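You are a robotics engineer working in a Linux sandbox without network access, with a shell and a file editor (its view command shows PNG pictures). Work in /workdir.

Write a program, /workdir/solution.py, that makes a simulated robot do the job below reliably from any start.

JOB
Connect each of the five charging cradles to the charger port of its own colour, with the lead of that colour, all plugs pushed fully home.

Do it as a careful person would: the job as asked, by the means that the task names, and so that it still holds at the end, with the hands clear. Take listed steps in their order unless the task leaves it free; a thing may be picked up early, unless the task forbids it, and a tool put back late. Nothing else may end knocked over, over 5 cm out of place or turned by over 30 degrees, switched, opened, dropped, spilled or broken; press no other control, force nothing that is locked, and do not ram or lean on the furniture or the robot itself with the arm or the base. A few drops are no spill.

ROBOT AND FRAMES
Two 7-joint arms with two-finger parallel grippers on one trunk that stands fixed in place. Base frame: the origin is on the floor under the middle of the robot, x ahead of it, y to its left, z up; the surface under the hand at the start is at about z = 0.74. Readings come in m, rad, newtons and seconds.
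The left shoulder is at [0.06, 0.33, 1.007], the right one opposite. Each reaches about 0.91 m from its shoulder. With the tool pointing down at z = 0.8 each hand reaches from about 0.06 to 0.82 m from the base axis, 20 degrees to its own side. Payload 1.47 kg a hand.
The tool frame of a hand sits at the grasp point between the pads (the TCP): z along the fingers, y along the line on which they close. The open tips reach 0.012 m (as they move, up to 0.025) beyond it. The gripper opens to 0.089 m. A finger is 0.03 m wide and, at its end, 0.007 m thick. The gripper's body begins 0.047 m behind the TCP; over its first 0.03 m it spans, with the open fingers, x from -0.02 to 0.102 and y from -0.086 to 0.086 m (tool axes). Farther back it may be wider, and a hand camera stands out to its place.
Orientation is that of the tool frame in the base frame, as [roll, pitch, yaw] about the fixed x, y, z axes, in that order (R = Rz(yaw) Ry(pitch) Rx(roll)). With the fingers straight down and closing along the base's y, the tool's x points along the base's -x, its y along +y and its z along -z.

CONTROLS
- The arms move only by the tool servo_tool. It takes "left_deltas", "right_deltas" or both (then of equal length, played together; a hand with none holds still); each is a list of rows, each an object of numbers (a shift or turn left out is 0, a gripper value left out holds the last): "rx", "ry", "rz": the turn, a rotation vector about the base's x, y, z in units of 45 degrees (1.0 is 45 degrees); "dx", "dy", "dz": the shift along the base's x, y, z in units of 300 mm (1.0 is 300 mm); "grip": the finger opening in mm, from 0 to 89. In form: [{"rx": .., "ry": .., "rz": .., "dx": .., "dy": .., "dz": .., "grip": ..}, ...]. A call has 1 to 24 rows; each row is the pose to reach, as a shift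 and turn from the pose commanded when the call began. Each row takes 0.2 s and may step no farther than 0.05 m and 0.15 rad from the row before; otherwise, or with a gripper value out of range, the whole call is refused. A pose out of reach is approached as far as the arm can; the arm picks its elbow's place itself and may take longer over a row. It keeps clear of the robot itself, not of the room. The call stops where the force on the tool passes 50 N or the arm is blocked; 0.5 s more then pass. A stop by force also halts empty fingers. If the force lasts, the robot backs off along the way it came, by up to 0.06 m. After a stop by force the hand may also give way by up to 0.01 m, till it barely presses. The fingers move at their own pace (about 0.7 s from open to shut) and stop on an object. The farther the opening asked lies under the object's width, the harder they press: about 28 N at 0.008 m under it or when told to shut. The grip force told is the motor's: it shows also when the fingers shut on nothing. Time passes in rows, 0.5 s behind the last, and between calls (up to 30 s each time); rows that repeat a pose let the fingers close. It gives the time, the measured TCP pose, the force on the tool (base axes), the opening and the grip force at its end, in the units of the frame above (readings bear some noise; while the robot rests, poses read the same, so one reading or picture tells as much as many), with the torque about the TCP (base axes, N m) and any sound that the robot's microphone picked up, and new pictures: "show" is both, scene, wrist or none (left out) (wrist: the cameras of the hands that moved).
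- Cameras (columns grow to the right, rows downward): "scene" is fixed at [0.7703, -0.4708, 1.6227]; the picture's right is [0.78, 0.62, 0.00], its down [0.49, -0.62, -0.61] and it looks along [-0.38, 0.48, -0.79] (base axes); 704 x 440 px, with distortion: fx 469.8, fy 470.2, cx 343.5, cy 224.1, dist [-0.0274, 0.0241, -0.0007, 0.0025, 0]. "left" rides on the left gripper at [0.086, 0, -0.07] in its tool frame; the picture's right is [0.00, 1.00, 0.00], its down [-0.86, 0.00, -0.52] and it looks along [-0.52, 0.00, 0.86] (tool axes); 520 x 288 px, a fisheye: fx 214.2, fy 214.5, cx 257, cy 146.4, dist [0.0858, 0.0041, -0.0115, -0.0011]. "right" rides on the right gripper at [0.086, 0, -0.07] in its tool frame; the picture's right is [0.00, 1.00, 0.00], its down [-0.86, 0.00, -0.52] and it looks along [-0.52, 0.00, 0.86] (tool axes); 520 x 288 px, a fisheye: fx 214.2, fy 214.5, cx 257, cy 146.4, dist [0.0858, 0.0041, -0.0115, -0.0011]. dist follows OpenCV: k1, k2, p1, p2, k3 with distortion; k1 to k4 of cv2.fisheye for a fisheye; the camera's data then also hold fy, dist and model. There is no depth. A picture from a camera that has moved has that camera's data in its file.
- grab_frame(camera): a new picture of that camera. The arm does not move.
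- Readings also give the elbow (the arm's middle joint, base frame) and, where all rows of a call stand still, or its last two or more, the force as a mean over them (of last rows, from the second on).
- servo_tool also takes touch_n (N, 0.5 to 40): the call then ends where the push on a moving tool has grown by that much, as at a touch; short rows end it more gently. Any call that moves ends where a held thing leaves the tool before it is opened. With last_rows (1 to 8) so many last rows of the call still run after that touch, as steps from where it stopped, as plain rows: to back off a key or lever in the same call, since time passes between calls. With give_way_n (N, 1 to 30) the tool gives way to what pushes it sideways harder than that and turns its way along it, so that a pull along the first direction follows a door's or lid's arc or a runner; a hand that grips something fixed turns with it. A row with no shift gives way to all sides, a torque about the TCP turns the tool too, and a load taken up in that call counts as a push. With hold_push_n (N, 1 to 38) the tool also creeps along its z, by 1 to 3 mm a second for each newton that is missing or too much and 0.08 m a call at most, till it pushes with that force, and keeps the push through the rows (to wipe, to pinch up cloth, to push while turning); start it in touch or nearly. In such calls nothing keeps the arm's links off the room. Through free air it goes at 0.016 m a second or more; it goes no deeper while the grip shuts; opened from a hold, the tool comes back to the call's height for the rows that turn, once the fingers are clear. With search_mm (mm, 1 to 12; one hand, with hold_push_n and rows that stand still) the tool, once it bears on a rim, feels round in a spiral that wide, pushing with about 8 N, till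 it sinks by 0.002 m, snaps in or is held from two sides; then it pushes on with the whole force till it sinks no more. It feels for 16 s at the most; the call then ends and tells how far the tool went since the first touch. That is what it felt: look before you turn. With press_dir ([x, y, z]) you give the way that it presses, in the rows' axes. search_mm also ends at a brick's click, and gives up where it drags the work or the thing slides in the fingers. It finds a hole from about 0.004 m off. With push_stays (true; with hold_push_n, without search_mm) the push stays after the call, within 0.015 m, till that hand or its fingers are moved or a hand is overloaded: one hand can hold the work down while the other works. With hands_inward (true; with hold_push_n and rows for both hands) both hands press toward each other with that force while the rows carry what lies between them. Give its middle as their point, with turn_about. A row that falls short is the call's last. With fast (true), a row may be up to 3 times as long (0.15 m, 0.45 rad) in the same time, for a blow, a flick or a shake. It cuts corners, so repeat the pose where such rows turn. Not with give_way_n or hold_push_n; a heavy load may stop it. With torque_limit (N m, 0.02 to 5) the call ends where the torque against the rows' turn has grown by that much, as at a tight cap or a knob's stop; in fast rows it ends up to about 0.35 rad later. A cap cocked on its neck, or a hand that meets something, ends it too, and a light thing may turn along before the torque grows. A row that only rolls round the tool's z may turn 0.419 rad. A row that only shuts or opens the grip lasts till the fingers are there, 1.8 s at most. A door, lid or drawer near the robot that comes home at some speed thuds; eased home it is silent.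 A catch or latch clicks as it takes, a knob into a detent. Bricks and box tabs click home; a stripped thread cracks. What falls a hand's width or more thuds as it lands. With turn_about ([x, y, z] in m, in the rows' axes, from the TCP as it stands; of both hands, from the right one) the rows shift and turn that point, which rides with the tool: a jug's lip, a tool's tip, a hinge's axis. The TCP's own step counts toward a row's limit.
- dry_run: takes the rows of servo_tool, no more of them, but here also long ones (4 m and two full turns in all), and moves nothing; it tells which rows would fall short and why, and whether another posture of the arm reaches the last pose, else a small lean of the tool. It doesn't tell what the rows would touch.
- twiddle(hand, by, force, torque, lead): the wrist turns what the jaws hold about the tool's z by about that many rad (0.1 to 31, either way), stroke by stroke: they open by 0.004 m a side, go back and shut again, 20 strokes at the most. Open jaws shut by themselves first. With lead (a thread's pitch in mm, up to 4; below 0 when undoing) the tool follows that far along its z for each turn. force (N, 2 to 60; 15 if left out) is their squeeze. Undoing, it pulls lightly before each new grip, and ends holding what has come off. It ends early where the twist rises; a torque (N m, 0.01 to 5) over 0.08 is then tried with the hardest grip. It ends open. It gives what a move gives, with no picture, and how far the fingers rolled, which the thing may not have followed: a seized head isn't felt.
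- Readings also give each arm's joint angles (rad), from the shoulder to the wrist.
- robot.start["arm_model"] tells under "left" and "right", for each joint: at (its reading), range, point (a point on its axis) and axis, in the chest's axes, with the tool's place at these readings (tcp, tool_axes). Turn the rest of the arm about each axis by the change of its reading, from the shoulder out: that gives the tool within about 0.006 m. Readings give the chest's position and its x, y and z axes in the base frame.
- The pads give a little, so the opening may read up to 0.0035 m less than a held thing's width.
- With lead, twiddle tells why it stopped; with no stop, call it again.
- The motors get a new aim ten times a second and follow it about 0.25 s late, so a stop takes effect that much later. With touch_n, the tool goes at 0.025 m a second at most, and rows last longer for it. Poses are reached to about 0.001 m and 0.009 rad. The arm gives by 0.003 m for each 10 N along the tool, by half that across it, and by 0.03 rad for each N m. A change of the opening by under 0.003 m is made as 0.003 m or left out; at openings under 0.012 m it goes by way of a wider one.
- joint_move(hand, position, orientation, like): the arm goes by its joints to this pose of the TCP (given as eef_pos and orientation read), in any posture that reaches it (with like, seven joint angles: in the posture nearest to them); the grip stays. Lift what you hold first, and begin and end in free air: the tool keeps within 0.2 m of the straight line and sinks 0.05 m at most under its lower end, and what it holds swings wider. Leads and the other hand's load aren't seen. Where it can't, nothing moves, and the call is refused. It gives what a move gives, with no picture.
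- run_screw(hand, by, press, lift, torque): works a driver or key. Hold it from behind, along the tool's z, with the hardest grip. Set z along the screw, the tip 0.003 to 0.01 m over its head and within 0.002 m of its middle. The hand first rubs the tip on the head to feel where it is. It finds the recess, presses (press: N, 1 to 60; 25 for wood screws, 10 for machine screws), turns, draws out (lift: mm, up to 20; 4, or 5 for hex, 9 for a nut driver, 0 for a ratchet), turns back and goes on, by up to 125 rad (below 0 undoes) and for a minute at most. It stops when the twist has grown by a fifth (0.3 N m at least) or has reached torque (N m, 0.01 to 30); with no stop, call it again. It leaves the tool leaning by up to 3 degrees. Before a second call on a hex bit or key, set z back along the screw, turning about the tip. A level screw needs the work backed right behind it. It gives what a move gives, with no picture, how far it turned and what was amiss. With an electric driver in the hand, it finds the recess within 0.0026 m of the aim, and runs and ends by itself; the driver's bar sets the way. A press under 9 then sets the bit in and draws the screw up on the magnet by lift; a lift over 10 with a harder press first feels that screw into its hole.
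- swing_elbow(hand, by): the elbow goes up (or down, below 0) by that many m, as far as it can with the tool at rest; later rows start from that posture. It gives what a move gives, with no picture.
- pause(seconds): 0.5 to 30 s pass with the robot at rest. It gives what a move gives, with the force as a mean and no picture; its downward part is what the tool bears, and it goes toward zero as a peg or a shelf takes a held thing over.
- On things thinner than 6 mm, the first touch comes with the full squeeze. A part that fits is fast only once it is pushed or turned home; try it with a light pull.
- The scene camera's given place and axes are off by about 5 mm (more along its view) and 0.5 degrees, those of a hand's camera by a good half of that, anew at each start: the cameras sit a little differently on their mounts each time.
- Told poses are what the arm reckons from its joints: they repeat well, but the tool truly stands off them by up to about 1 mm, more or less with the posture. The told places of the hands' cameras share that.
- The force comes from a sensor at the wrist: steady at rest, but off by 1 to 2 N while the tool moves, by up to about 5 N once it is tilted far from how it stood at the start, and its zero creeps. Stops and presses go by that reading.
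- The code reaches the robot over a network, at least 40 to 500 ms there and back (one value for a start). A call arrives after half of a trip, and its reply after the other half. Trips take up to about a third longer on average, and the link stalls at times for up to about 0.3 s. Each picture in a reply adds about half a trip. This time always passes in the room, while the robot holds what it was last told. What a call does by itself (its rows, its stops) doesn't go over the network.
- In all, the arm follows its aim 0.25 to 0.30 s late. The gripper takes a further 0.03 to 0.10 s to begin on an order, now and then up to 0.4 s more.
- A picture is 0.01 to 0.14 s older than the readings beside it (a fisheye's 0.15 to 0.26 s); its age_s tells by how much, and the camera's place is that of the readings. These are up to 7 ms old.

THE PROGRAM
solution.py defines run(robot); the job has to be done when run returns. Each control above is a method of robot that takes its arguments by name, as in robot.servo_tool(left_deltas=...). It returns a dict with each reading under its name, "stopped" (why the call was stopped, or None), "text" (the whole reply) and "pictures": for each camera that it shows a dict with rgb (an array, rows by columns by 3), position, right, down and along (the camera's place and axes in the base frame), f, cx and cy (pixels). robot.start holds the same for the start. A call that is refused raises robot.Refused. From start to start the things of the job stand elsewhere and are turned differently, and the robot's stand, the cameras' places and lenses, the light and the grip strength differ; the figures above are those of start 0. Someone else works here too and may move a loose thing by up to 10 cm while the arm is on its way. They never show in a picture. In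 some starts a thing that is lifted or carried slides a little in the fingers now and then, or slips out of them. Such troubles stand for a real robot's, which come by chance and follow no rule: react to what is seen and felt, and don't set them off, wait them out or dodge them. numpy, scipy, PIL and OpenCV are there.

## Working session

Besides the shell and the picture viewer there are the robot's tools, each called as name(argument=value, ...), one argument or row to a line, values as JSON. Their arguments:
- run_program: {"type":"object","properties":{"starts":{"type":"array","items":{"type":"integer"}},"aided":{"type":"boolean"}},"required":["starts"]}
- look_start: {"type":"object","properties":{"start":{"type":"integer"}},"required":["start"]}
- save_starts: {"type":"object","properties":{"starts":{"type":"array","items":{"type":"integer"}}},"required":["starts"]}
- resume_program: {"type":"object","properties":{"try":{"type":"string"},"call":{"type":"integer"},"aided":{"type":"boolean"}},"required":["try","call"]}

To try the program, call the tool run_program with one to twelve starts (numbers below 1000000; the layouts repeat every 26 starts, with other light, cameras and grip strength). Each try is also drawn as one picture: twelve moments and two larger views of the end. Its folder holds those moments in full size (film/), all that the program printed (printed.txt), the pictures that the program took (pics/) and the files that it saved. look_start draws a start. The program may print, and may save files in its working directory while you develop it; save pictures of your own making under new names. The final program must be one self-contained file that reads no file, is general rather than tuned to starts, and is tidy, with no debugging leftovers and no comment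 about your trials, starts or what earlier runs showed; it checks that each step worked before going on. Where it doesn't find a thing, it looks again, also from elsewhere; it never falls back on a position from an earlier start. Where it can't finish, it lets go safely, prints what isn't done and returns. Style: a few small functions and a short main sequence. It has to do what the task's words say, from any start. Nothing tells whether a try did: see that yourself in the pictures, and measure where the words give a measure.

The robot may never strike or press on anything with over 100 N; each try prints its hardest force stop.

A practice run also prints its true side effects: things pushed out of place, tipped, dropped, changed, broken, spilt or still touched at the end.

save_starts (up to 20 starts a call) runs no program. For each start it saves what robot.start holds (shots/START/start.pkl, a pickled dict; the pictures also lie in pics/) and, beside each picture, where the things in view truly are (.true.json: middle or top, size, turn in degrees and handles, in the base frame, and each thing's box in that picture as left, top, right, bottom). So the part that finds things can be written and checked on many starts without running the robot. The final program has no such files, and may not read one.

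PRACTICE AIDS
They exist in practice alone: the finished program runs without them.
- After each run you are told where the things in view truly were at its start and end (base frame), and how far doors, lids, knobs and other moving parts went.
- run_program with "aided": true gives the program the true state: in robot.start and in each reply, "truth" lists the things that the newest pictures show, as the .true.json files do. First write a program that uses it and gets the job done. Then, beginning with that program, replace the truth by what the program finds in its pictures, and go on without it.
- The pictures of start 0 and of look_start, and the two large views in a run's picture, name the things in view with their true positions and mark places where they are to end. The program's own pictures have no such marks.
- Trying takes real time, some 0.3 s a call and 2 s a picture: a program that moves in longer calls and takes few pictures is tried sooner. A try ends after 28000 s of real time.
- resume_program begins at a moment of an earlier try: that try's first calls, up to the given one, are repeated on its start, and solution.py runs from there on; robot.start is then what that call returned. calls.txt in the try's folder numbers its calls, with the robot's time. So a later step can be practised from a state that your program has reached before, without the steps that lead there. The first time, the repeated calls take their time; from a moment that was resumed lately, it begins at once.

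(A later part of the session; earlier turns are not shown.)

run_program(
  starts=[2],
)

```text
start 2: the program ran to its end; ended at 239 s after 148 calls; force stops 0; side effects: none; picture: runs/011_start2/film.png
truly, at the start (base frame, m): red lead middle [0.546, 0.199, 0.742]; red plug middle [0.669, 0.224, 0.746], turned -90.0 degrees; red plug middle [0.67, 0.176, 0.746], turned -90.0 degrees; blue lead middle [0.515, -0.33, 0.742]; blue plug middle [0.616, -0.256, 0.746], turned -65.0 degrees; blue plug middle [0.637, -0.299, 0.746], turned -65.0 degrees; green lead middle [0.485, 0.024, 0.743]; green plug middle [0.609, 0.067, 0.746], turned -79.0 degrees; green plug middle [0.601, 0.027, 0.746], turned -81.0 degrees; yellow lead middle [0.488, 0.392, 0.742]; yellow plug middle [0.612, 0.415, 0.746], turned -91.0 degrees; yellow plug middle [0.611, 0.367, 0.746], turned -91.0 degrees; black lead middle [0.504, -0.029, 0.743]; black plug middle [0.624, -0.085, 0.746], turned -122.0 degrees; black plug middle [0.583, -0.117, 0.746], turned -118.0 degrees; candle lighter middle [0.806, -0.11, 0.832], turned -90.0 degrees
truly, at the end (base frame, m): red lead middle [0.546, 0.199, 0.742]; red plug middle [0.669, 0.224, 0.746], turned -90.0 degrees; red plug middle [0.67, 0.176, 0.746], turned -90.0 degrees; blue lead middle [0.515, -0.33, 0.742]; blue plug middle [0.616, -0.256, 0.746], turned -65.0 degrees; blue plug middle [0.637, -0.299, 0.746], turned -65.0 degrees; green lead middle [0.485, 0.024, 0.743]; green plug middle [0.609, 0.067, 0.746], turned -79.0 degrees; green plug middle [0.601, 0.027, 0.746], turned -81.0 degrees; yellow lead middle [0.488, 0.392, 0.742]; yellow plug middle [0.612, 0.415, 0.746], turned -91.0 degrees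; yellow plug middle [0.611, 0.367, 0.746], turned -91.0 degrees; black lead middle [0.504, -0.029, 0.743]; black plug middle [0.624, -0.085, 0.746], turned -122.0 degrees; black plug middle [0.583, -0.117, 0.746], turned -118.0 degrees; nutmeg grinder middle [0.806, 0.305, 0.818], turned -90.0 degrees
```

```bash
cd /workdir; grep -v '0.12 0.95] 0 True' runs/011_start2/log.txt | grep -v '0.12  0.95] 0 True' | cut -c1-520
```

```text
left [0.42 0.45 0.96] 0 True
right [0.5   0.149 0.83 ] -93 True
right [0.47 0.1  0.84] -76 True
right [0.47 0.1  0.84] 0 True
right [0.45 0.2  0.84] 40 True
right [0.45 0.2  0.84] -30 True
right [0.55 0.15 0.84] 0 True
right [0.55 0.1  0.84] -90 True
right [ 0.42 -0.    0.84] -120 True
left [0.4  0.55 1.  ] 0 True
right [0.5   0.149 0.83 ] -93 True
right [0.47 0.1  0.84] -76 True
right [0.47 0.1  0.84] 0 True
right [0.45 0.2  0.84] 40 True
right [0.45 0.2  0.84] -30 True
right [0.55 0.15 0.84] 0 True
right [0.55 0.1  0.84] -90 True
right [ 0.42 -0.    0.84] -120 True
right [ 0.49 -0.3   0.95] 0 True
right [ 0.42 -0.45  0.96] 0 True
left [ 0.5   -0.149  0.83 ] 93 False [ 0.499 -0.097  0.853] 75 [0.3451, 0.3, 1.0878] [3.063, -1.278, -1.637, 1.466, -1.267, 1.536, -0.456] left hand would fall short: row 1 (row 1: joint 1 at its end (1 is at the shoulder); short by 0.056 m and 0.297 rad; another posture of the arm reaches the last pose) ['left hand out of reach, approached as far as the arm can: row 11 (row 11: joint 1 at its end (1 is at the shoulder); short by 0.012 m and 0.07 rad)', "left joints allow a turn about the tool's z of: [2.618, -3.49
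left [ 0.47 -0.1   0.84] 76 True
left [ 0.47 -0.1   0.84] 0 True
left [ 0.45 -0.2   0.84] -40 False [ 0.462 -0.106  0.871] -29 [0.34, 0.3021, 1.1049] [3.054, -1.222, -1.62, 1.557, -1.222, 1.527, -2.187] left hand would fall short: row 1 (row 1: joint 1 at its end (1 is at the shoulder); short by 0.098 m and 0.209 rad; another posture of the arm reaches the last pose) ['left hand out of reach, approached as far as the arm can: row 6 (row 6: joint 1 at its end (1 is at the shoulder); short by 0.012 m and 0.017 rad)', "left joints allow a turn about the tool's z of: [0.873, -5.236]
left [ 0.45 -0.2   0.84] 30 False [ 0.461 -0.108  0.872] 21 [0.3399, 0.2999, 1.1051] [3.061, -1.223, -1.616, 1.546, -1.22, 1.536, -1.318] left hand would fall short: row 1 (row 1: joint 1 at its end (1 is at the shoulder); short by 0.1 m and 0.14 rad; another posture of the arm reaches the last pose) ['left hand out of reach, approached as far as the arm can: row 6 (row 6: joint 1 at its end (1 is at the shoulder); short by 0.015 m and 0.017 rad)', "left joints allow a turn about the tool's z of: [1.745, -4.363]"]
left [ 0.55 -0.15  0.84] 0 False [ 0.534 -0.081  0.868] 0 [0.3469, 0.3, 1.082] [3.063, -1.311, -1.583, 1.367, -1.314, 1.609, -1.852] left hand would fall short: row 1 (row 1: joint 1 at its end (1 is at the shoulder); short by 0.076 m and 0.0 rad; another posture of the arm reaches the last pose) ['left hand out of reach, approached as far as the arm can: row 6 (row 6: joint 1 at its end (1 is at the shoulder); short by 0.033 m and 0.0 rad)', "left joints allow a turn about the tool's z of: [1.222, -4.887]"]
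left [ 0.55 -0.1   0.84] 90 False [ 0.544 -0.079  0.851] 81 [0.349, 0.3, 1.07] [3.063, -1.349, -1.59, 1.349, -1.347, 1.597, -0.45] left hand would fall short: row 1 (row 1: joint 1 at its end (1 is at the shoulder); short by 0.026 m and 0.157 rad; another posture of the arm reaches the last pose) ['left hand out of reach, approached as far as the arm can: row 12 (row 12: joint 1 at its end (1 is at the shoulder); short by 0.006 m and 0.035 rad)', "left joints allow a turn about the tool's z of: [2.618, -3.491]"]
left [0.42 0.   0.84] 120 True
right [ 0.4  -0.55  1.  ] 0 True
left [ 0.5   -0.149  0.83 ] 93 False [ 0.499 -0.096  0.853] 76 [0.3501, 0.301, 1.0681] [3.06, -1.367, -1.543, 1.466, -1.372, 1.621, -0.426] left hand would fall short: row 1 (row 1: joint 1 at its end (1 is at the shoulder); short by 0.058 m and 0.314 rad; another posture of the arm reaches the last pose) ['left hand out of reach, approached as far as the arm can: row 11 (row 11: joint 1 at its end (1 is at the shoulder); short by 0.013 m and 0.052 rad)', "left joints allow a turn about the tool's z of: [2.618, -3.
left [ 0.47 -0.1   0.84] 76 True
left [ 0.47 -0.1   0.84] 0 True
left [ 0.45 -0.2   0.84] -40 False [ 0.462 -0.109  0.871] -29 [0.3399, 0.2991, 1.103] [3.065, -1.23, -1.613, 1.545, -1.234, 1.539, -2.183] left hand would fall short: row 1 (row 1: joint 1 at its end (1 is at the shoulder); short by 0.098 m and 0.209 rad; another posture of the arm reaches the last pose) ['left hand out of reach, approached as far as the arm can: row 6 (row 6: joint 1 at its end (1 is at the shoulder); short by 0.013 m and 0.035 rad)', "left joints allow a turn about the tool's z of: [0.873, -5.236
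left [ 0.45 -0.2   0.84] 30 False [ 0.462 -0.108  0.872] 22 [0.3411, 0.2991, 1.099] [3.063, -1.246, -1.597, 1.541, -1.243, 1.555, -1.307] left hand would fall short: row 1 (row 1: joint 1 at its end (1 is at the shoulder); short by 0.099 m and 0.14 rad; another posture of the arm reaches the last pose) ['left hand out of reach, approached as far as the arm can: row 6 (row 6: joint 1 at its end (1 is at the shoulder); short by 0.014 m and 0.017 rad)', "left joints allow a turn about the tool's z of: [1.745, -4.363]"
left [ 0.55 -0.15  0.84] 0 False [ 0.535 -0.08   0.868] 0 [0.3452, 0.2999, 1.0869] [3.061, -1.288, -1.611, 1.365, -1.283, 1.588, -1.861] left hand would fall short: row 1 (row 1: joint 1 at its end (1 is at the shoulder); short by 0.077 m and 0.0 rad; another posture of the arm reaches the last pose) ['left hand out of reach, approached as far as the arm can: row 6 (row 6: joint 1 at its end (1 is at the shoulder); short by 0.034 m and 0.0 rad)', "left joints allow a turn about the tool's z of: [1.222, -4.887]"]
left [ 0.55 -0.1   0.84] 90 False [ 0.544 -0.076  0.852] 80 [0.3479, 0.3019, 1.0781] [3.058, -1.318, -1.623, 1.354, -1.304, 1.573, -0.48] left hand would fall short: row 1 (row 1: joint 1 at its end (1 is at the shoulder); short by 0.027 m and 0.157 rad; another posture of the arm reaches the last pose) ['left hand out of reach, approached as far as the arm can: row 12 (row 12: joint 1 at its end (1 is at the shoulder); short by 0.009 m and 0.052 rad)', "left joints allow a turn about the tool's z of: [2.443, -3.49
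left [0.42 0.   0.84] 120 True
left [0.49 0.3  0.95] 0 True
```

```bash
cd /workdir && sed -n 1,380p main.py
```

```text
"""Connects each charging cradle to the charger port of its colour with the lead of that colour.

Lengths are in metres, angles in radians, forces in newtons.  A plug's place is the middle of the
front face of its body, and its yaw is the way its barrel points.  A socket's name is (colour, kind).
"""
import itertools
from collections import namedtuple

import cv2
import numpy as np
from scipy.optimize import least_squares
from scipy.spatial.transform import Rotation

TABLE = 0.74
UP = np.array([0.0, 0.0, 1.0])
COLOURS = ("red", "green", "blue", "yellow", "black")
KINDS = ("cradle", "port")
TINTS = ((1.08, 0.34, 0.47), (0.26, 1.01, 0.73), (0.26, 0.65, 2.11), (1.31, 1.4, 0.38))  # RGB over the table's

PLUG_WIDTH, BODY, BARREL, RELIEF = 0.012, 0.024, 0.010, 0.012
PLUG_Z, SOCKET_Z = TABLE + PLUG_WIDTH / 2, TABLE + 0.036
SPAN = 0.39  # how far apart the plugs of a lead may be taken
FINGER_TIP, FINGER_HALF = 0.025, 0.015
PROTRUSION = 0.003  # of a held plug's body beyond the fingers
OPENING, WIDE = 0.024, 0.089
HOVER, CARRY = 0.06, 0.075
TILTS = np.radians([0, 6, 12, 17])
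ARM_STIFFNESS = 2300.0
FULL_PUSH, TUG = 32.0, 6.0
AIM_OFFSETS = ((0, 0), (0, 0.0022), (0, -0.0022), (0.0028, 0), (-0.0028, 0))  # sideways, upward

Shot = namedtuple("Shot", "position rotation width rgb")
Plug = namedtuple("Plug", "place yaw quality")
Grasp = namedtuple("Grasp", "arm place yaw tilt opening back flipped")  # back: how far behind the plug's body


# ---------------------------------------------------------------- geometry

def heading(yaw):
    return grid(np.cos(yaw), np.sin(yaw), 0.0)


def about_z(yaw):
    return Rotation.from_euler("z", yaw).as_matrix()


def wrap(angle):
    return (angle + np.pi) % (2 * np.pi) - np.pi


def distance(a, b):
    return np.linalg.norm(a - b)


def tool_rotation(yaw, tilt):
    """Fingers down and leaning by tilt towards yaw, with the camera behind them."""
    return Rotation.from_euler("yz", [-tilt, yaw]).as_matrix() @ np.diag([-1.0, 1.0, -1.0])


def tool_place(plug_place, yaw, tilt):
    """Where the TCP stands to hold a plug, its fingertips just above the plug's underside."""
    ahead = PROTRUSION + FINGER_HALF * np.cos(tilt) + FINGER_TIP * np.sin(tilt)
    above = 0.0012 + FINGER_TIP * np.cos(tilt) + FINGER_HALF * np.sin(tilt) - PLUG_WIDTH / 2
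    return plug_place - ahead * heading(yaw) + above * UP


def grid(x, y, z):
    return np.stack(np.broadcast_arrays(x, y, z), -1)


def box(xs, ys, zs):
    return np.array(list(itertools.product(xs, ys, zs)))


def cone(x0, r0, x1, r1):
    angles = np.arange(8) * np.pi / 4
    return np.vstack([grid(x, r * np.cos(angles), r * np.sin(angles)) for x, r in ((x0, r0), (x1, r1))])


PLUG_PARTS = (box((-BODY, 0), (-0.006, 0.006), (-0.006, 0.006)),
              cone(-BODY, 0.004, -BODY - RELIEF, 0.0027),
              cone(-BODY - RELIEF, 0.0019, -BODY - RELIEF - 0.01, 0.0019))


def placed(points, place, yaw):
    return place + points @ about_z(yaw).T


def finger_parts(width):
    """The outline of both fingertips as convex parts, in the tool frame."""
    tip, half = (0.0209, width / 2) if width < 0.05 else (0.0088, width / 2 - 0.0006)
    layers = ((0.014, 0, 0.0013, -0.0007), (0.0163, 0.0013, 0.0067, 0), (0.0085, 0.0013, 0.0135, 0.009))
    return [box((-x, x), (side * (half + inner), side * (half + outer)), (tip - short, -0.03))
            for side in (1, -1) for x, inner, outer, short in layers]


def hand_parts(width):
    """Convex parts that generously enclose the fingers and their links, in the tool frame."""
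    half, tip = width / 2, np.interp(width, [0.03, 0.06, WIDE], [0.0235, 0.019, 0.011])
    return [part for side in (1, -1) for part in (
        box((-0.017, 0.0175), (side * (half - 0.0007), side * (half + 0.008)), (tip, -0.03)),
        box((-0.01, 0.01), (side * half, side * (half + 0.015)), (tip - 0.008, -0.03)),
        np.vstack([box((-0.02, 0.02), (side * half, side * (half + 0.022)), (tip - 0.04,)),
                   box((-0.02, 0.02), (side * half, side * (half + 0.06)), (tip - 0.06,))]),
        box((-0.025, 0.02), (0, side * 0.07), (-0.046, -0.05)))]


# ---------------------------------------------------------------- pictures

def soft(depth, blur):
    return 0.5 + 0.5 * np.tanh(depth / blur)


def ramp(values, low, high):
    return np.clip((values - low) / (high - low), 0, 1)


def colour_maps(ratio):
    """For each lead colour, how much of it (0 to 1) each pixel shows; ratio is the picture over the table's colour."""
    maps, errors = [], []
    for tint in TINTS:
        mix = np.array([tint, np.ones(3)])
        parts = np.maximum(ratio @ np.linalg.pinv(mix), [0, -0.3])
        light = parts.sum(2)
        errors.append(np.linalg.norm(ratio - parts @ mix, axis=2))
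        maps.append(ramp(parts[..., 0] / np.maximum(light, 0.6), 0.15, 0.85) * ramp(light, 0.35, 0.5))
    maps = np.array(maps) * (errors == np.min(errors, 0))
    maps[COLOURS.index("yellow")] *= ramp(ratio[..., 1], 0.55, 0.8)
    brightness = np.float32((ratio * [1, 1, 0.6]).max(2))
    around = np.clip(cv2.morphologyEx(cv2.blur(brightness, (5, 5)), cv2.MORPH_CLOSE, np.ones((27, 27))), 0.55, 1)
    black = ramp(brightness / around, 0.78, 0.36) * ramp(cv2.dilate(maps.max(0), np.ones((3, 3))), 0.4, 0.1)
    return dict(zip(COLOURS, np.float32([*maps, black])))


class Camera:
    """A hand's fisheye: its lens and its mount in the tool frame."""

    def __init__(self, picture, position, rotation):
        self.place = (picture["position"] - position) @ rotation
        self.axes = np.array([picture[axis] for axis in ("right", "down", "along")]) @ rotation
        self.focal, self.centre = np.array([picture["f"], picture["fy"]]), np.array([picture["cx"], picture["cy"]])
        self.bend = [*picture["dist"][::-1], 1]
        rows, columns = picture["rgb"].shape[:2]
        flat = (grid(np.arange(columns), np.arange(rows)[:, None], 0)[..., :2] - self.centre) / self.focal
        radius = np.linalg.norm(flat, axis=2, keepdims=True) + 1e-9
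        angles = np.linspace(0, 1.25, 500)
        angle = np.interp(radius, angles * np.polyval(self.bend, angles ** 2), angles)
        self.rays = np.concatenate([flat / radius * np.sin(angle), np.cos(angle)], 2)
        self.lit = angle[..., 0] < 1.08

    def project(self, points):
        radius = np.linalg.norm(points[..., :2], axis=-1, keepdims=True) + 1e-12
        angle = np.arctan2(radius, points[..., 2:])
        bent = angle * np.polyval(self.bend, np.minimum(angle, 1.25) ** 2)
        return self.centre + self.focal * points[..., :2] * bent / radius

    def depth_inside(self, parts, place, axes, rays):
        """By how many pixels each ray lies within the outline of convex parts, seen from this place and axes."""
        depths = []
        for part in parts:
            part = (part - place) @ axes.T
            hull = part[cv2.convexHull(np.float32(1000 * part[:, :2] / part[:, 2:]), returnPoints=False)[:, 0]]
            normals = np.cross(hull, np.roll(hull, -1, 0))
            depths.append((rays @ (normals / np.linalg.norm(normals, axis=1, keepdims=True)).T).min(-1))
        return np.max(depths, 0) * self.focal[0]

    def calibrate(self, shot_pairs):
        """Corrects the mount till the fingers show where they are; the shots of a pair share one opening."""
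        def mount(change):
            return self.place + change[:3] / 1000, Rotation.from_rotvec(change[3:] / 100).as_matrix() @ self.axes

        def misfit(change, blur):
            errors = [soft(self.depth_inside(parts, *mount(change), rays), blur) - dark for parts, rays, dark in samples]
            return np.concatenate([*errors, change[:3] * 0.25, change[3:] * 4])

        samples, change = [], np.zeros(6)
        for pair in shot_pairs:
            parts, brightness = finger_parts(pair[0].width), np.max([shot.rgb for shot in pair], (0, 3))
            depth = self.depth_inside(parts, self.place, self.axes, self.rays)
            tips = np.arange(len(depth))[:, None] < np.nonzero(depth > 0)[0].min() + 42
            finger = np.median(brightness[tips & (depth > 5)])
            behind = np.maximum(cv2.dilate(cv2.blur(brightness, (3, 3)), np.ones((5, 5))), 2.2 * finger + 1)
            near = tips & (abs(depth) < 12)
            samples.append((parts, self.rays[near], ramp((behind - brightness) / (behind - finger), 0.19, 0.81)[near]))
        for blur in (4, 2, 0.8):
            change = least_squares(misfit, change, args=(blur,), loss="cauchy", f_scale=0.3, max_nfev=15).x
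        self.place, self.axes = mount(change)
        log("mount", change.round(1))


class View:
    """A hand camera's picture, placed in the base frame."""

    def __init__(self, camera, shot):
        self.camera, self.rgb = camera, shot.rgb
        self.position, self.axes = shot.position + shot.rotation @ camera.place, camera.axes @ shot.rotation.T
        hand = camera.depth_inside(hand_parts(shot.width), camera.place, camera.axes, camera.rays) > 0
        self.clear = np.float32(camera.lit & ~hand)
        table = grid(np.arange(0.36, 0.7, 0.003)[:, None], np.arange(-0.55, 0.55, 0.003), TABLE)
        pixels = self.sample(self.rgb, table)[self.sample(self.clear, table) > 0.99]
        wood = np.median(pixels[pixels[:, 0] >= 1.3 * pixels[:, 2]], axis=0)
        self.colours = {name: found * self.clear for name, found in colour_maps(self.rgb / wood).items()}

    def sample(self, image, points):
        pixels = self.camera.project((points - self.position) @ self.axes.T)
        return cv2.remap(image, np.float32(pixels), None, cv2.INTER_LINEAR)

    def depth_inside(self, parts, window):
        return self.camera.depth_inside(parts, self.position, self.axes, self.camera.rays[window])

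    def pixel_size(self, point):
        return distance(point, self.position) / self.camera.focal[0]

    def window(self, point, radius):
        """The indices of the pixels round a point."""
        away = distance(point, self.position)
        near = self.camera.rays @ (self.axes @ (point - self.position)) > away * np.cos(radius / away)
        return np.nonzero(near * self.clear)


# ---------------------------------------------------------------- arms

class Arm:
    def __init__(self, robot, name):
        self.robot, self.name, self.side = robot, name, 1 if name == "left" else -1
        self.shoulder = np.array([0.06, 0.33 * self.side, 1.007])
        self.yaw = 0.0
        self.read(robot.start)
        self.camera = Camera(robot.start["pictures"][name], self.position, self.rotation)
        self.sockets = {}

    def read(self, reply):
        self.position = np.array(reply[f"{self.name}_eef_pos"])
        self.rotation = Rotation.from_euler("xyz", reply[f"{self.name}_orientation"]).as_matrix()
        self.force, self.width = np.array(reply[f"{self.name}_force"]), reply[f"{self.name}_width"]
        self.yaw += wrap(np.arctan2(-self.rotation[0, 1], self.rotation[1, 1]) - self.yaw)
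        self.tilt = np.arcsin(-self.rotation[2, 0])
        self.stopped, self.snapped = bool(reply["stopped"]), "snap" in reply["text"]

    def servo(self, steps, grip=None, **options):
        """Plays (shift, turn) steps, each counted from the pose now commanded."""
        rows = [dict(zip(("dx", "dy", "dz", "rx", "ry", "rz"), map(float, [*shift / 0.3, *turn / (np.pi / 4)])))
                for shift, turn in steps]
        if grip is not None:
            rows[0]["grip"] = float(1000 * grip)
        self.read(self.robot.servo_tool(**{f"{self.name}_deltas": rows}, **options))

    def shift(self, by, pace=0.02, **options):
        count = int(np.clip(np.ceil(np.linalg.norm(by) / pace), 1, 24))
        self.servo([(by * (i + 1) / count, np.zeros(3)) for i in range(count)], **options)

    def grip(self, width):
        self.shift(np.zeros(3), grip=width)

    def go(self, place, yaw=None, tilt=None, pace=0.045, **options):
        """Goes straight to a pose and tells whether it got there."""
        goal = np.array([*place, self.yaw if yaw is None else yaw, self.tilt if tilt is None else tilt])
        for _ in range(6):
            way = goal - [*self.position, self.yaw, self.tilt]
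            count = int(max(np.linalg.norm(way[:3]) / pace, np.linalg.norm(way[3:]) / 0.13)) + 1
            turns = [tool_rotation(*(goal - way * (1 - (i + 1) / count))[3:]) @ self.rotation.T for i in range(min(count, 20))]
            self.servo([(way[:3] * (i + 1) / count, Rotation.from_matrix(turn).as_rotvec()) for i, turn in enumerate(turns)],
                       **options)
            if self.stopped or count <= 20:
                break
        return not self.stopped and distance(self.position, place) < 0.006 and abs(self.yaw - goal[3]) < 0.06

    def settle_at(self, place, yaw, tilt):
        for _ in range(3):
            self.read(self.robot.pause(seconds=0.5))
            if abs(self.position - place).max() < 0.0006 or not self.go(place, yaw, tilt, pace=0.005):
                break

    def rise(self, height):
        if self.position[2] < height - 0.01:
            self.shift((height - self.position[2]) * UP, pace=0.03)

    def photograph(self):
        self.read(self.robot.pause(seconds=0.6))
        rgb = self.robot.grab_frame(camera=self.name)["pictures"][self.name]["rgb"]
        return Shot(self.position, self.rotation, self.width, np.float32(rgb))

    def look(self):
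        return View(self.camera, self.photograph())

    def nearest_yaw(self, place, yaw):
        """The yaw nearest to this one that the wrist can take there."""
        way = place - self.shoulder
        middle = np.arctan2(way[1], way[0]) + self.side * np.radians(90)
        return np.clip(middle + np.clip(wrap(yaw - middle), *np.radians([-120, 120])), -3.3, 3.3)

    def reaches(self, plug_place, yaw, tilt):
        along = tool_rotation(yaw, tilt)[:, 2]
        wrist = tool_place(plug_place, yaw, tilt) - 0.247 * along - self.shoulder
        stretch = np.hypot(wrist @ along, np.linalg.norm(np.cross(wrist, along)) - 0.076)
        return 0.2 < stretch < 0.615 and abs(self.nearest_yaw(plug_place, yaw) - yaw) < 0.03

    def tilt_for(self, *poses):
        """The least tilt at which the hand holds a plug at each of these (place, yaw), or None."""
        return next((tilt for tilt in TILTS if all(self.reaches(*pose, tilt) for pose in poses)), None)

    def go_with(self, plug_place, yaw, tilt, **options):
        """Goes to where the hand holds a plug of this place and yaw."""
        return self.go(tool_place(plug_place, yaw, tilt), yaw, tilt, **options)


# ---------------------------------------------------------------- finding the sockets

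def face_template(half_width, low, high, zs, framed):
    ys = abs(np.arange(-20, 21) * 0.002)
    inside = (ys < half_width) & (zs > low) & (zs < high)
    around = (ys < half_width + 0.006) & (zs > low - 0.008) & (zs < high + 0.006 * framed) & ~inside
    return np.float32(inside / inside.sum() - around / around.sum())


def find_faces(views):
    """Rough places of the sockets, from the coloured cradle fronts and port labels."""
    xs, ys, zs = np.arange(0.5, 0.85, 0.004), np.arange(-0.65, 0.65, 0.002), np.arange(-0.007, 0.075, 0.002)[:, None]
    templates = {"cradle": face_template(0.029, 0, 0.062, zs, False), "port": face_template(0.016, 0.019, 0.066, zs, True)}
    layers = [np.dstack([*(ramp(view.colours[colour], 0.45, 0.8) for colour in COLOURS), view.clear]) for view in views]
    scores = {name: [] for name in itertools.product(COLOURS, KINDS)}
    for x in xs:
        shown = sum(view.sample(layer, grid(x, ys, TABLE + zs)) / (0.01 + (ys[:, None] - view.position[1]) ** 2) ** 2
                    for view, layer in zip(views, layers))
        for colour, kind in scores:
            share = np.float32(shown[..., COLOURS.index(colour)] / (shown[..., -1] + 1e-6))
            scores[colour, kind].append(cv2.matchTemplate(share, templates[kind], cv2.TM_CCORR)[0])
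    ys = ys[20:-20]
    charger = np.median([ys[np.max(scores[colour, "port"], 0).argmax()] for colour in COLOURS])
    found = {}
    for name, score in scores.items():
        score = np.array(score) * ((abs(ys - charger) < 0.11) == (name[1] == "port"))
        row, column = np.unravel_index(score.argmax(), score.shape)
        log("face", name, score.max().round(2), xs[row].round(3), ys[column].round(3), quiet=True)
        if score.max() > 0.3:
            found[name] = np.array([xs[row], ys[column], SOCKET_Z])
    return found


def find_hole(view, colour, guess):
    """The middle of a socket's hole near the guess, or None."""
    offsets = np.arange(-80, 81) * 0.0002
    face = view.sample(view.rgb.max(2), guess + grid(0, offsets, offsets[:, None]))
    radius = np.hypot(offsets[45:-45], offsets[45:-45, None])
    template = (radius > 0.003) & (radius < 0.0039) if colour == "black" else radius > 0.0032
    template = cv2.GaussianBlur(np.float32(template), (0, 0), 0.6 * view.pixel_size(guess) / 0.0002)
    _, score, _, (column, row) = cv2.minMaxLoc(cv2.matchTemplate(face, template, cv2.TM_CCOEFF_NORMED))
    ray = guess + [0, offsets[column + 35], offsets[row + 35]] - view.position
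    log("hole", colour, round(score, 2), (view.position + ray * (SOCKET_Z - view.position[2]) / ray[2]).round(4), quiet=True)
    return view.position + ray * (SOCKET_Z - view.position[2]) / ray[2] if score > 0.4 else None


def onto_line(sockets):
    """The sockets moved onto the straight line that they form, and the yaw that points into them."""
    points = np.array(list(sockets.values()))
    line = least_squares(lambda k: np.polyval(k, points[:, 1]) - points[:, 0], [0, np.median(points[:, 0])],
                         loss="soft_l1", f_scale=0.001).x
    return {name: np.array([np.polyval(line, y), y, z]) for name, (_, y, z) in sockets.items()}, -np.arctan(line[0])


# ---------------------------------------------------------------- finding the plugs

def cord_shown(view, colour, place, yaw):
    """How well a cord of this colour shows behind a plug of this place and yaw."""
    tail = grid(-BODY - np.arange(0.013, 0.034, 0.002)[:, None], np.arange(-0.006, 0.0061, 0.001), 0)
    return ramp(view.sample(view.colours[colour], placed(tail, place, yaw)).max(1), 0, 0.4).mean()


def fit_plug(view, colour, middle):
    """The plug that best explains the colour round a point of the table."""
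    def pose(state):
        return middle + [state[0] / 1000, state[1] / 1000, 0] + 0.013 * heading(state[2] / 10), state[2] / 10

    def depth(state):
        return view.depth_inside([placed(part, *pose(state)) for part in PLUG_PARTS], window)

    def misfit(state, blur):
        return (soft(depth(state), blur) - shown) * seen

    window = view.window(middle, 0.04)
```

```bash
cd /workdir && sed -n 380,770p main.py
```

```text
    window = view.window(middle, 0.04)
    shown = ramp(view.colours[colour][window], 0, 0.8)
    seen = 1 - np.max([view.colours[other][window] for other in COLOURS if other not in (colour, "black")], 0)
    starts = [np.array([0, 0, 10 * yaw]) for yaw in np.arange(-np.pi, np.pi, np.pi / 12)]
    costs = np.array([np.sum(misfit(state, 1.5) ** 2) for state in starts])
    dips = [i for i in np.argsort(costs) if costs[i] <= min(costs[i - 1], costs[(i + 1) % len(costs)])][:2]
    fits = [least_squares(misfit, starts[i], args=(1.0,), max_nfev=15, ftol=1e-4) for i in {*dips, dips[0] - 12}]
    pixel = view.pixel_size(middle)
    state = min(fits, key=lambda fit: fit.cost - 4e-5 / pixel ** 2 * cord_shown(view, colour, *pose(fit.x))).x
    inside = depth(state)
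    body, rim = inside > 0, (inside < -1) & (inside > -1 - 0.003 / pixel)
    quality = shown[body].sum() / max(seen[body].sum(), BODY * PLUG_WIDTH / pixel ** 2) - shown[rim].sum() / max(rim.sum(), 1)
    return Plug(pose(state)[0], wrap(pose(state)[1]), quality)


def find_plugs(view, colour, xs, ys):
    """Plugs of a colour that lie on the table within these bounds."""
    plane = grid(np.arange(*xs, 0.001)[:, None], np.arange(*ys, 0.001), PLUG_Z)
    shown = view.sample(view.colours[colour], plane)
    blobs = cv2.GaussianBlur(shown, (0, 0), 4.5) - 0.6 * cv2.GaussianBlur(shown, (0, 0), 14)
    peaks = np.argwhere((blobs == cv2.dilate(blobs, np.ones((17, 17)))) & (blobs > 0.28))
    peaks = sorted(map(tuple, peaks), key=lambda at: -blobs[at])[:5]
    return [plug for plug in (fit_plug(view, colour, plane[at]) for at in peaks) if plug.quality > 0.5]


def distinct(plugs):
    """The plugs, surest first, without second sightings."""
    kept = []
    for plug in sorted(plugs, key=lambda plug: -plug.quality):
        if all(distance(middle_of(plug), middle_of(other)) > 0.012 for other in kept):
            kept.append(plug)
    return kept


def middle_of(plug):
    return plug.place - BODY / 2 * heading(plug.yaw)


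def trace_cord(view, colour, plug):
    """Yields (point, yaw, distance from the plug's middle) along the plug's cord, as far as it shows."""
    point, yaw = plug.place - (BODY + RELIEF) * heading(plug.yaw) - 0.002 * UP, plug.yaw
    bends, steps = np.linspace(-0.6, 0.6, 25), np.arange(0.003, 0.016, 0.002)[:, None, None]
    for back in np.arange(BODY / 2 + RELIEF + 0.005, 0.1, 0.005):
        shown = view.sample(view.colours[colour], point - steps * heading(yaw + bends)).mean(0) - 0.1 * abs(bends)
        if shown.max() < 0.15:
            return
        yaw += bends[shown.argmax()]
        point = point - 0.005 * heading(yaw)
        yield point + 0.002 * UP, yaw, back


def clutter(view, colour, plug, grasp):
    """The area of other things that show where the fingers would come down."""
    half = grasp.opening / 2 + 0.009
    room = placed(box((-PROTRUSION - 2 * FINGER_HALF - 0.002, 0.002), (-half, half), (-0.006, 0.004)), grasp.place, grasp.yaw)
    window, pixel = view.window(grasp.place, 0.06), view.pixel_size(grasp.place)
    own = view.depth_inside([placed(part, plug.place, plug.yaw) for part in PLUG_PARTS], window) * pixel
    shown = {name: found[window] > (0.75 if name == "black" else 0.45) for name, found in view.colours.items()}
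    other = np.any([shown[name] & (own < -0.003 if name in (colour, "black") else True)
                    for name in COLOURS if name != colour or not grasp.back], 0)
    return np.sum(other & (view.depth_inside([room], window) > 0)) * pixel ** 2


# ---------------------------------------------------------------- the bench

class Bench:
    """Both arms, and what they know of the row of sockets."""

    def __init__(self, robot):
        self.arms = [Arm(robot, "left"), Arm(robot, "right")]
        self.sockets, self.filled, self.views = {}, set(), []
        self.yaw = self.face = self.middle = 0.0

    def survey(self):
        """Calibrates the cameras and finds the row, looking from more places while a socket is missing."""
        views = []
        for arm in self.arms:
            shots = []
            for x, y, z, tilt, opening in ((0.53, 0.14, 0.9, 0, WIDE), (0.5, 0.14, 0.88, 0.6, WIDE),
                                           (0.5, 0.31, 0.88, 0.6, OPENING), (0.53, 0.31, 0.9, 0, OPENING)):
                arm.go(np.array([x, y * arm.side, z]), 0, tilt, grip=opening)
                shots.append(arm.photograph())
            arm.camera.calibrate([shots[:2], shots[2:]])
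            views += [View(arm.camera, shot) for shot in shots[1:3]]
        found = find_faces(views)
        for y in (0.38, 0.2, 0.05):
            if len(found) < len(COLOURS) * len(KINDS):
                found = find_faces(views := views + [self.look_from(arm, [0.48, y * arm.side, 0.88], 0.5) for arm in self.arms])
        if len(found) > 1:
            self.sockets, self.yaw = onto_line(found)
            self.face, self.middle, _ = np.median(list(self.sockets.values()), 0)

    def measure_sockets(self, arm):
        """Finds the hole of each socket that this hand reaches, from the pose in which it will bring the plug."""
        holes = {}
        for name, guess in sorted(self.sockets.items(), key=lambda item: -arm.side * item[1][1]):
            tilt = arm.tilt_for((guess, self.yaw))
            for standoff in (0.05, 0.035, 0.065) if tilt is not None else ():
                self.make_room(arm, guess)
                arm.go_with(guess - standoff * heading(self.yaw), self.yaw, tilt, grip=WIDE)
                if (hole := find_hole(arm.look(), name[0], guess)) is not None:
                    holes[name] = hole
                    break
        arm.sockets = onto_line(holes)[0] if len(holes) > 2 else holes
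        log("sockets", arm.name, {k: v.round(4).tolist() for k, v in arm.sockets.items()}, np.degrees(self.yaw).round(1), quiet=True)

    def make_room(self, arm, place):
        """Takes the other hand out of the way to this place."""
        other = self.arms[self.arms[0] is arm]
        if other.side * (other.position[1] - place[1]) < 0.3 or other.position[2] < TABLE + 0.15:
            other.rise(TABLE + 0.15)
            y = other.side * max(other.side * place[1] + 0.32, other.side * self.middle + 0.2)
            other.go(np.array([0.42, y, TABLE + 0.22]), 0, TILTS[2])

    def look_from(self, arm, place, tilt):
        self.make_room(arm, place)
        arm.rise(TABLE + 0.13)
        arm.go(np.array(place), 0, tilt, grip=WIDE)
        return arm.look()

    def loose_plugs(self, colour, count):
        """Up to count plugs of a colour that lie on the table; looks from more places while one is missing."""
        plugs, self.views = [], []
        for back, aside, height in ((0.22, 0.19, 0.21), (0.16, 0.33, 0.17), (0.16, 0.06, 0.17), (0.28, 0.25, 0.19)):
            for arm in sorted(self.arms, key=lambda arm: arm.position[2]):
                view = self.look_from(arm, [max(self.face - back, 0.38), self.middle + arm.side * aside, TABLE + height], 0)
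                self.views.append(view)
                plugs += find_plugs(view, colour, (self.face - 0.32, self.face - 0.008), view.position[1] + np.array([-0.3, 0.3]))
            if len(distinct(plugs)) >= count:
                break
        log("plugs", colour, [show(p) for p in distinct(plugs)], truth=colour)
        return distinct(plugs)[:count]

    def clear_of_row(self, grasp):
        outline = np.vstack([*hand_parts(grasp.opening)[:-1], box((0.11,), (-0.03, 0.03), (-0.047,))])
        points = tool_place(grasp.place, grasp.yaw, grasp.tilt) + outline @ tool_rotation(grasp.yaw, grasp.tilt).T
        low = points[points[:, 2] < TABLE + 0.08]
        return ((low - [self.face, self.middle, 0]) @ heading(self.yaw)).max() < -0.002

    def direct_grasp(self, plug, name):
        """The best grasp in which one hand can take the plug to the socket, or None."""
        grasps = []
        for arm in self.arms:
            yaw = arm.nearest_yaw(plug.place, plug.yaw)
            if name in arm.sockets and abs(wrap(yaw - plug.yaw)) < 0.05:
                tilt = arm.tilt_for((plug.place, yaw), (arm.sockets[name], self.yaw))
                grasps += [] if tilt is None else [Grasp(arm, plug.place, yaw, tilt, OPENING, 0, False)]
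        return min(filter(self.clear_of_row, grasps), default=None,
                   key=lambda grasp: grasp.tilt + 0.1 * distance(grasp.arm.shoulder, grasp.arm.sockets[name]))

    def shifting_grasp(self, point, yaw, back, aim):
        """The best grasp of a lead at this point that serves to lay it down towards y = aim, or None."""
        options = []
        for arm, flipped in itertools.product(self.arms, (False, True)):
            hand_yaw = arm.nearest_yaw(point, yaw + np.pi * flipped)
            askew, place = abs(wrap(hand_yaw - yaw - np.pi * flipped)), point + BODY / 2 * heading(hand_yaw)
            tilt = arm.tilt_for((place, hand_yaw))
            if askew < 0.45 and tilt is not None:
                grasp = Grasp(arm, place, hand_yaw, tilt, OPENING + 0.02 * askew, back, flipped)
                if self.clear_of_row(grasp):
                    options.append((flipped + askew + tilt - 0.5 * arm.side * (aim + point[1]), grasp))
        return min(options, key=lambda option: option[0], default=(0, None))[1]

    def free_spot(self, grasp, name, aim):
        """A bare place near y = aim for the held plug, from which a hand can take it to the socket."""
        xs, ys = self.face + np.arange(-0.3, -0.04, 0.002), np.arange(-0.55, 0.55, 0.002)
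        plane = grid(xs[:, None], ys, TABLE + 0.003)
        taken = np.max([view.sample(np.max(list(view.colours.values()), 0), plane) * (abs(ys - view.position[1]) < 0.3)
                        for view in self.views], 0)
        costs = 12 * cv2.blur(np.float32(taken > 0.3), (33, 37), anchor=(16, 28)) + abs(ys - aim) - 0.3 * xs[:, None]
        for at in np.argsort(costs[45:-15:3, ::4], axis=None):
            spot = plane[45:-15:3, ::4].reshape(-1, 3)[at] + 0.003 * UP
            takers = [self.direct_grasp(Plug(spot + [0.01, y, 0], self.yaw, 1), name) for y in (-0.015, 0.015)]
            if all(takers) and grasp.arm.tilt_for(self.pose_at(grasp, spot)) is not None:
                return spot
        return None

    def pose_at(self, grasp, spot):
        """The grasp's place and yaw when its plug lies at the spot and points at the row."""
        yaw = self.yaw + np.pi * grasp.flipped * grasp.arm.side
        return spot - (BODY / 2 + grasp.back) * heading(self.yaw) + BODY / 2 * heading(yaw), yaw


# ---------------------------------------------------------------- handling a plug

def next_move(plugs, sockets):
    """The plug to move next, its socket, the y to shift it towards if need be, and whether the cord lets it go home.

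    The lead keeps its U without a twist: the plug that lies on the side it has to travel to goes first.
    """
    if len(plugs) == 1:
        name = min(sockets, key=lambda name: distance(sockets[name], plugs[0].place))
        return plugs[0], name, sockets[name][1], True
    way = np.sign(sum(point[1] for point in sockets.values()) - sum(plug.place[1] for plug in plugs)) or 1
    last, first = sorted(plugs, key=lambda plug: way * plug.place[1])
    near, far = sorted(sockets, key=lambda name: way * sockets[name][1])
    slack = distance(sockets[far], last.place) < SPAN
    if not slack and way * (first.place[1] - sockets[near][1]) > -0.03:
        return last, near, sockets[near][1], True
    return first, far, sockets[near][1] + way * 0.07, slack


def hover(bench, grasp):
    bench.make_room(grasp.arm, grasp.place)
    grasp.arm.rise(TABLE + 0.085)
    return grasp.arm.go_with(grasp.place + HOVER * UP, grasp.yaw, grasp.tilt, grip=grasp.opening)


def inspect(bench, colour, plug, name, aim):
    """Looks at the plug from just above it, following it if it lies elsewhere; gives (view, plug) or None."""
    for _ in range(3):
        grasp = (bench.direct_grasp(plug, name) or bench.shifting_grasp(middle_of(plug), plug.yaw, 0, aim)
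                 or bench.shifting_grasp(plug.place - [0.05, 0, 0], 0, 0, aim))
        if grasp is None:
            return None
        hover(bench, grasp)
        view, middle = grasp.arm.look(), middle_of(plug)
        found = find_plugs(view, colour, (middle[0] - 0.04, min(middle[0] + 0.04, bench.face)), middle[1] + np.array([-0.04, 0.04]))
        log("inspect", grasp.arm.name, [show(p) for p in found], truth=colour)
        if not found:
            return None
        guess, plug = plug, min(found, key=lambda seen: distance(middle_of(seen), middle))
        if distance(plug.place, guess.place) < 0.008 and abs(wrap(plug.yaw - guess.yaw)) < 0.25:
            return view, plug
    return None


def choose_grasps(bench, view, colour, plug, name, aim, slack):
    """Grasps to try in turn, each with whether it goes straight home: by the body if that lies free, else by the cord."""
    direct = bench.direct_grasp(plug, name) if slack else None
    body = direct or bench.shifting_grasp(middle_of(plug), plug.yaw, 0, aim)
    cords = [bench.shifting_grasp(*point, aim) for point in trace_cord(view, colour, plug)]
    cord = min(filter(None, cords), key=lambda grasp: clutter(view, colour, plug, grasp) + 2e-4 * grasp.back, default=None)
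    log("clutter", body and round(1e6 * clutter(view, colour, plug, body)), cord and (round(1e6 * clutter(view, colour, plug, cord)), cord.back.round(3)))
    if cord and body and clutter(view, colour, plug, body) > 1.5e-5:
        body = None
    return [(grasp, grasp is direct) for grasp in (body, cord) if grasp]


def holds(grasp):
    return 0.0008 < grasp.arm.width < 0.009 if grasp.back else abs(grasp.arm.width - PLUG_WIDTH) < 0.0016


def let_go(arm):
    arm.grip(OPENING)
    arm.shift(HOVER * UP)


def pick(bench, grasp):
    """Closes the fingers on the lead, and tells whether they hold what they should."""
    arm, goal = grasp.arm, tool_place(grasp.place, grasp.yaw, grasp.tilt) - 0.0005 * bool(grasp.back) * UP
    if not hover(bench, grasp):
        return False
    if arm.go(goal + 0.014 * UP, grasp.yaw, grasp.tilt, touch_n=4):
        arm.settle_at(goal + 0.014 * UP, grasp.yaw, grasp.tilt)
        arm.shift((goal[2] - arm.position[2]) * UP, pace=0.003, touch_n=4)
    if arm.position[2] < goal[2] + 0.0015:
        arm.grip(0)
    log("pick", arm.name, "tilt", np.degrees(grasp.tilt).round(), "yaw", np.degrees(grasp.yaw).round(), "back", grasp.back, "flip", grasp.flipped,
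        "off", (1000 * (arm.position - goal)).round(1), "w", arm.width, "F", arm.force, held=grasp)
    if not holds(grasp):
        let_go(arm)
    return holds(grasp)


def carry(bench, grasp, place, yaw, tilt):
    """Takes the held lead over the others to above this pose; stops where its cord tugs or it leaves the fingers."""
    arm = grasp.arm
    if grasp.back:
        arm.shift(0.012 * UP + (grasp.back + 0.02) * heading(grasp.yaw) * (1 if grasp.flipped else -1), touch_n=TUG)
    bench.make_room(arm, place)
    goal = tool_place(np.array([*place[:2], PLUG_Z + CARRY]), yaw, tilt)
    lifted = np.array([min(arm.position[0], bench.face - 0.08), arm.position[1], goal[2]])
    arrived = arm.go(lifted, touch_n=TUG) and arm.go(goal, yaw, tilt, touch_n=TUG)
    log("carry", arrived, arm.position, "w", arm.width, "F", arm.force, held=grasp)
    return arrived and holds(grasp)


def lay_down(grasp, place):
    """Lowers the held lead till it lies on the table at this place, and lets go."""
    arm = grasp.arm
    if holds(grasp):
        arm.go_with(place + 0.0005 * UP, arm.yaw, arm.tilt, pace=0.01, touch_n=3)
    log("lay", arm.position, "w", arm.width, "F", arm.force, held=grasp)
    let_go(arm)


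def drop_here(bench, grasp):
    """Lays the held lead down below the hand, or a little farther from the row."""
    arm = grasp.arm
    place = arm.position - tool_place(np.zeros(3), arm.yaw, arm.tilt)
    lay_down(grasp, np.array([min(place[0], bench.face - 0.09), place[1], PLUG_Z]))


def shift_plug(bench, grasp, name, aim):
    """Takes the held lead to a bare place from which its plug can be taken home."""
    spot = bench.free_spot(grasp, name, aim)
    log("spot", spot)
    if spot is not None:
        place, yaw = bench.pose_at(grasp, spot)
        ahead = min(grasp.back, 0.04) * heading(bench.yaw)
        if carry(bench, grasp, place + ahead, yaw, grasp.arm.tilt_for((place, yaw))):
            return lay_down(grasp, place)
    return drop_here(bench, grasp)


def push(arm, ahead):
    """Pushes the plug on till it snaps home or stands firm, then eases off; gives whether it snapped, and its travel."""
    idle = arm.force
    arm.shift(0.02 * ahead, pace=0.0015, touch_n=2.5)
    start, snapped, load, advance = arm.position, arm.snapped, 0, np.inf
    steps = [(round((idle - arm.force) @ ahead, 1), arm.position.tolist())]
    for _ in range(14):
        if snapped or load > FULL_PUSH or (advance < 0.0006 and load > 7 + 3000 * distance(arm.position, start)):
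            break
        before = arm.position
        arm.shift(0.003 * ahead, pace=0.0015)
        snapped, load, advance = arm.snapped, (idle - arm.force) @ ahead, (arm.position - before) @ ahead
        steps.append((round(load, 1), round(1000 * advance, 1), snapped))
    if snapped:
        arm.shift(0.0015 * ahead)
    travel = (arm.position - start) @ ahead
    log("push", snapped, round(1000 * travel, 1), steps, "F", arm.force - idle, "end", arm.position)
    arm.shift(-max((idle - arm.force) @ ahead - 1, 0) / ARM_STIFFNESS * ahead, pace=0.004)
    return snapped, travel


def insert(bench, grasp, name):
    """Takes the held plug to its socket and pushes it home; tells whether it snapped in."""
    arm, yaw, tilt, ahead = grasp.arm, bench.yaw, grasp.tilt, heading(bench.yaw)
    before = arm.sockets[name] - (BARREL + 0.007) * ahead
    arrived = carry(bench, grasp, before - 0.04 * ahead, yaw, tilt) and arm.go_with(before, yaw, tilt, touch_n=TUG)
    for aside, up in AIM_OFFSETS if arrived else ():
        arm.settle_at(tool_place(before + aside * heading(yaw + np.pi / 2) + up * UP, yaw, tilt), yaw, tilt)
        log("aim", name, aside, up, held=grasp, picture=True)
        if not holds(grasp):
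            break
        snapped, travel = push(arm, ahead)
        if not snapped and travel > 0.005:
            arm.grip(OPENING - 0.004)
            arm.shift(-0.004 * ahead)
            arm.grip(0)
            snapped, _ = push(arm, ahead)
        if snapped:
            let_go(arm)
            return True
        arm.go_with(before, yaw, tilt, pace=0.005)
    drop_here(bench, grasp)
    return False


def connect(bench, colour):
    """Plugs in both ends of one lead."""
    for _ in range(10):
        empty = {name: point for name, point in bench.sockets.items() if name[0] == colour and name not in bench.filled}
        plugs = bench.loose_plugs(colour, len(empty)) if empty else []
        if not plugs:
            return
        plug, name, aim, slack = next_move(plugs, empty)
        log("MOVE", name, show(plug), round(aim, 3), slack)
        seen = inspect(bench, colour, plug, name, aim)
        for grasp, direct in choose_grasps(bench, seen[0], colour, seen[1], name, aim, slack) if seen else ():
            if pick(bench, grasp):
                if not direct:
                    shift_plug(bench, grasp, name, aim)
                elif insert(bench, grasp, name):
                    bench.filled.add(name)
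                break


def run(robot):
    bench = Bench(robot)
    bench.survey()
    for arm in bench.arms:
        bench.measure_sockets(arm)
    for colour in ("green", "black", "red", "blue", "yellow") * 2:
        connect(bench, colour)
    for arm in bench.arms:
        bench.look_from(arm, [0.42, 0.25 * arm.side, 1.0], 0)
    for name in itertools.product(COLOURS, KINDS):
        if name not in bench.filled:
            print("not done: the %s %s is not plugged in" % name)
```

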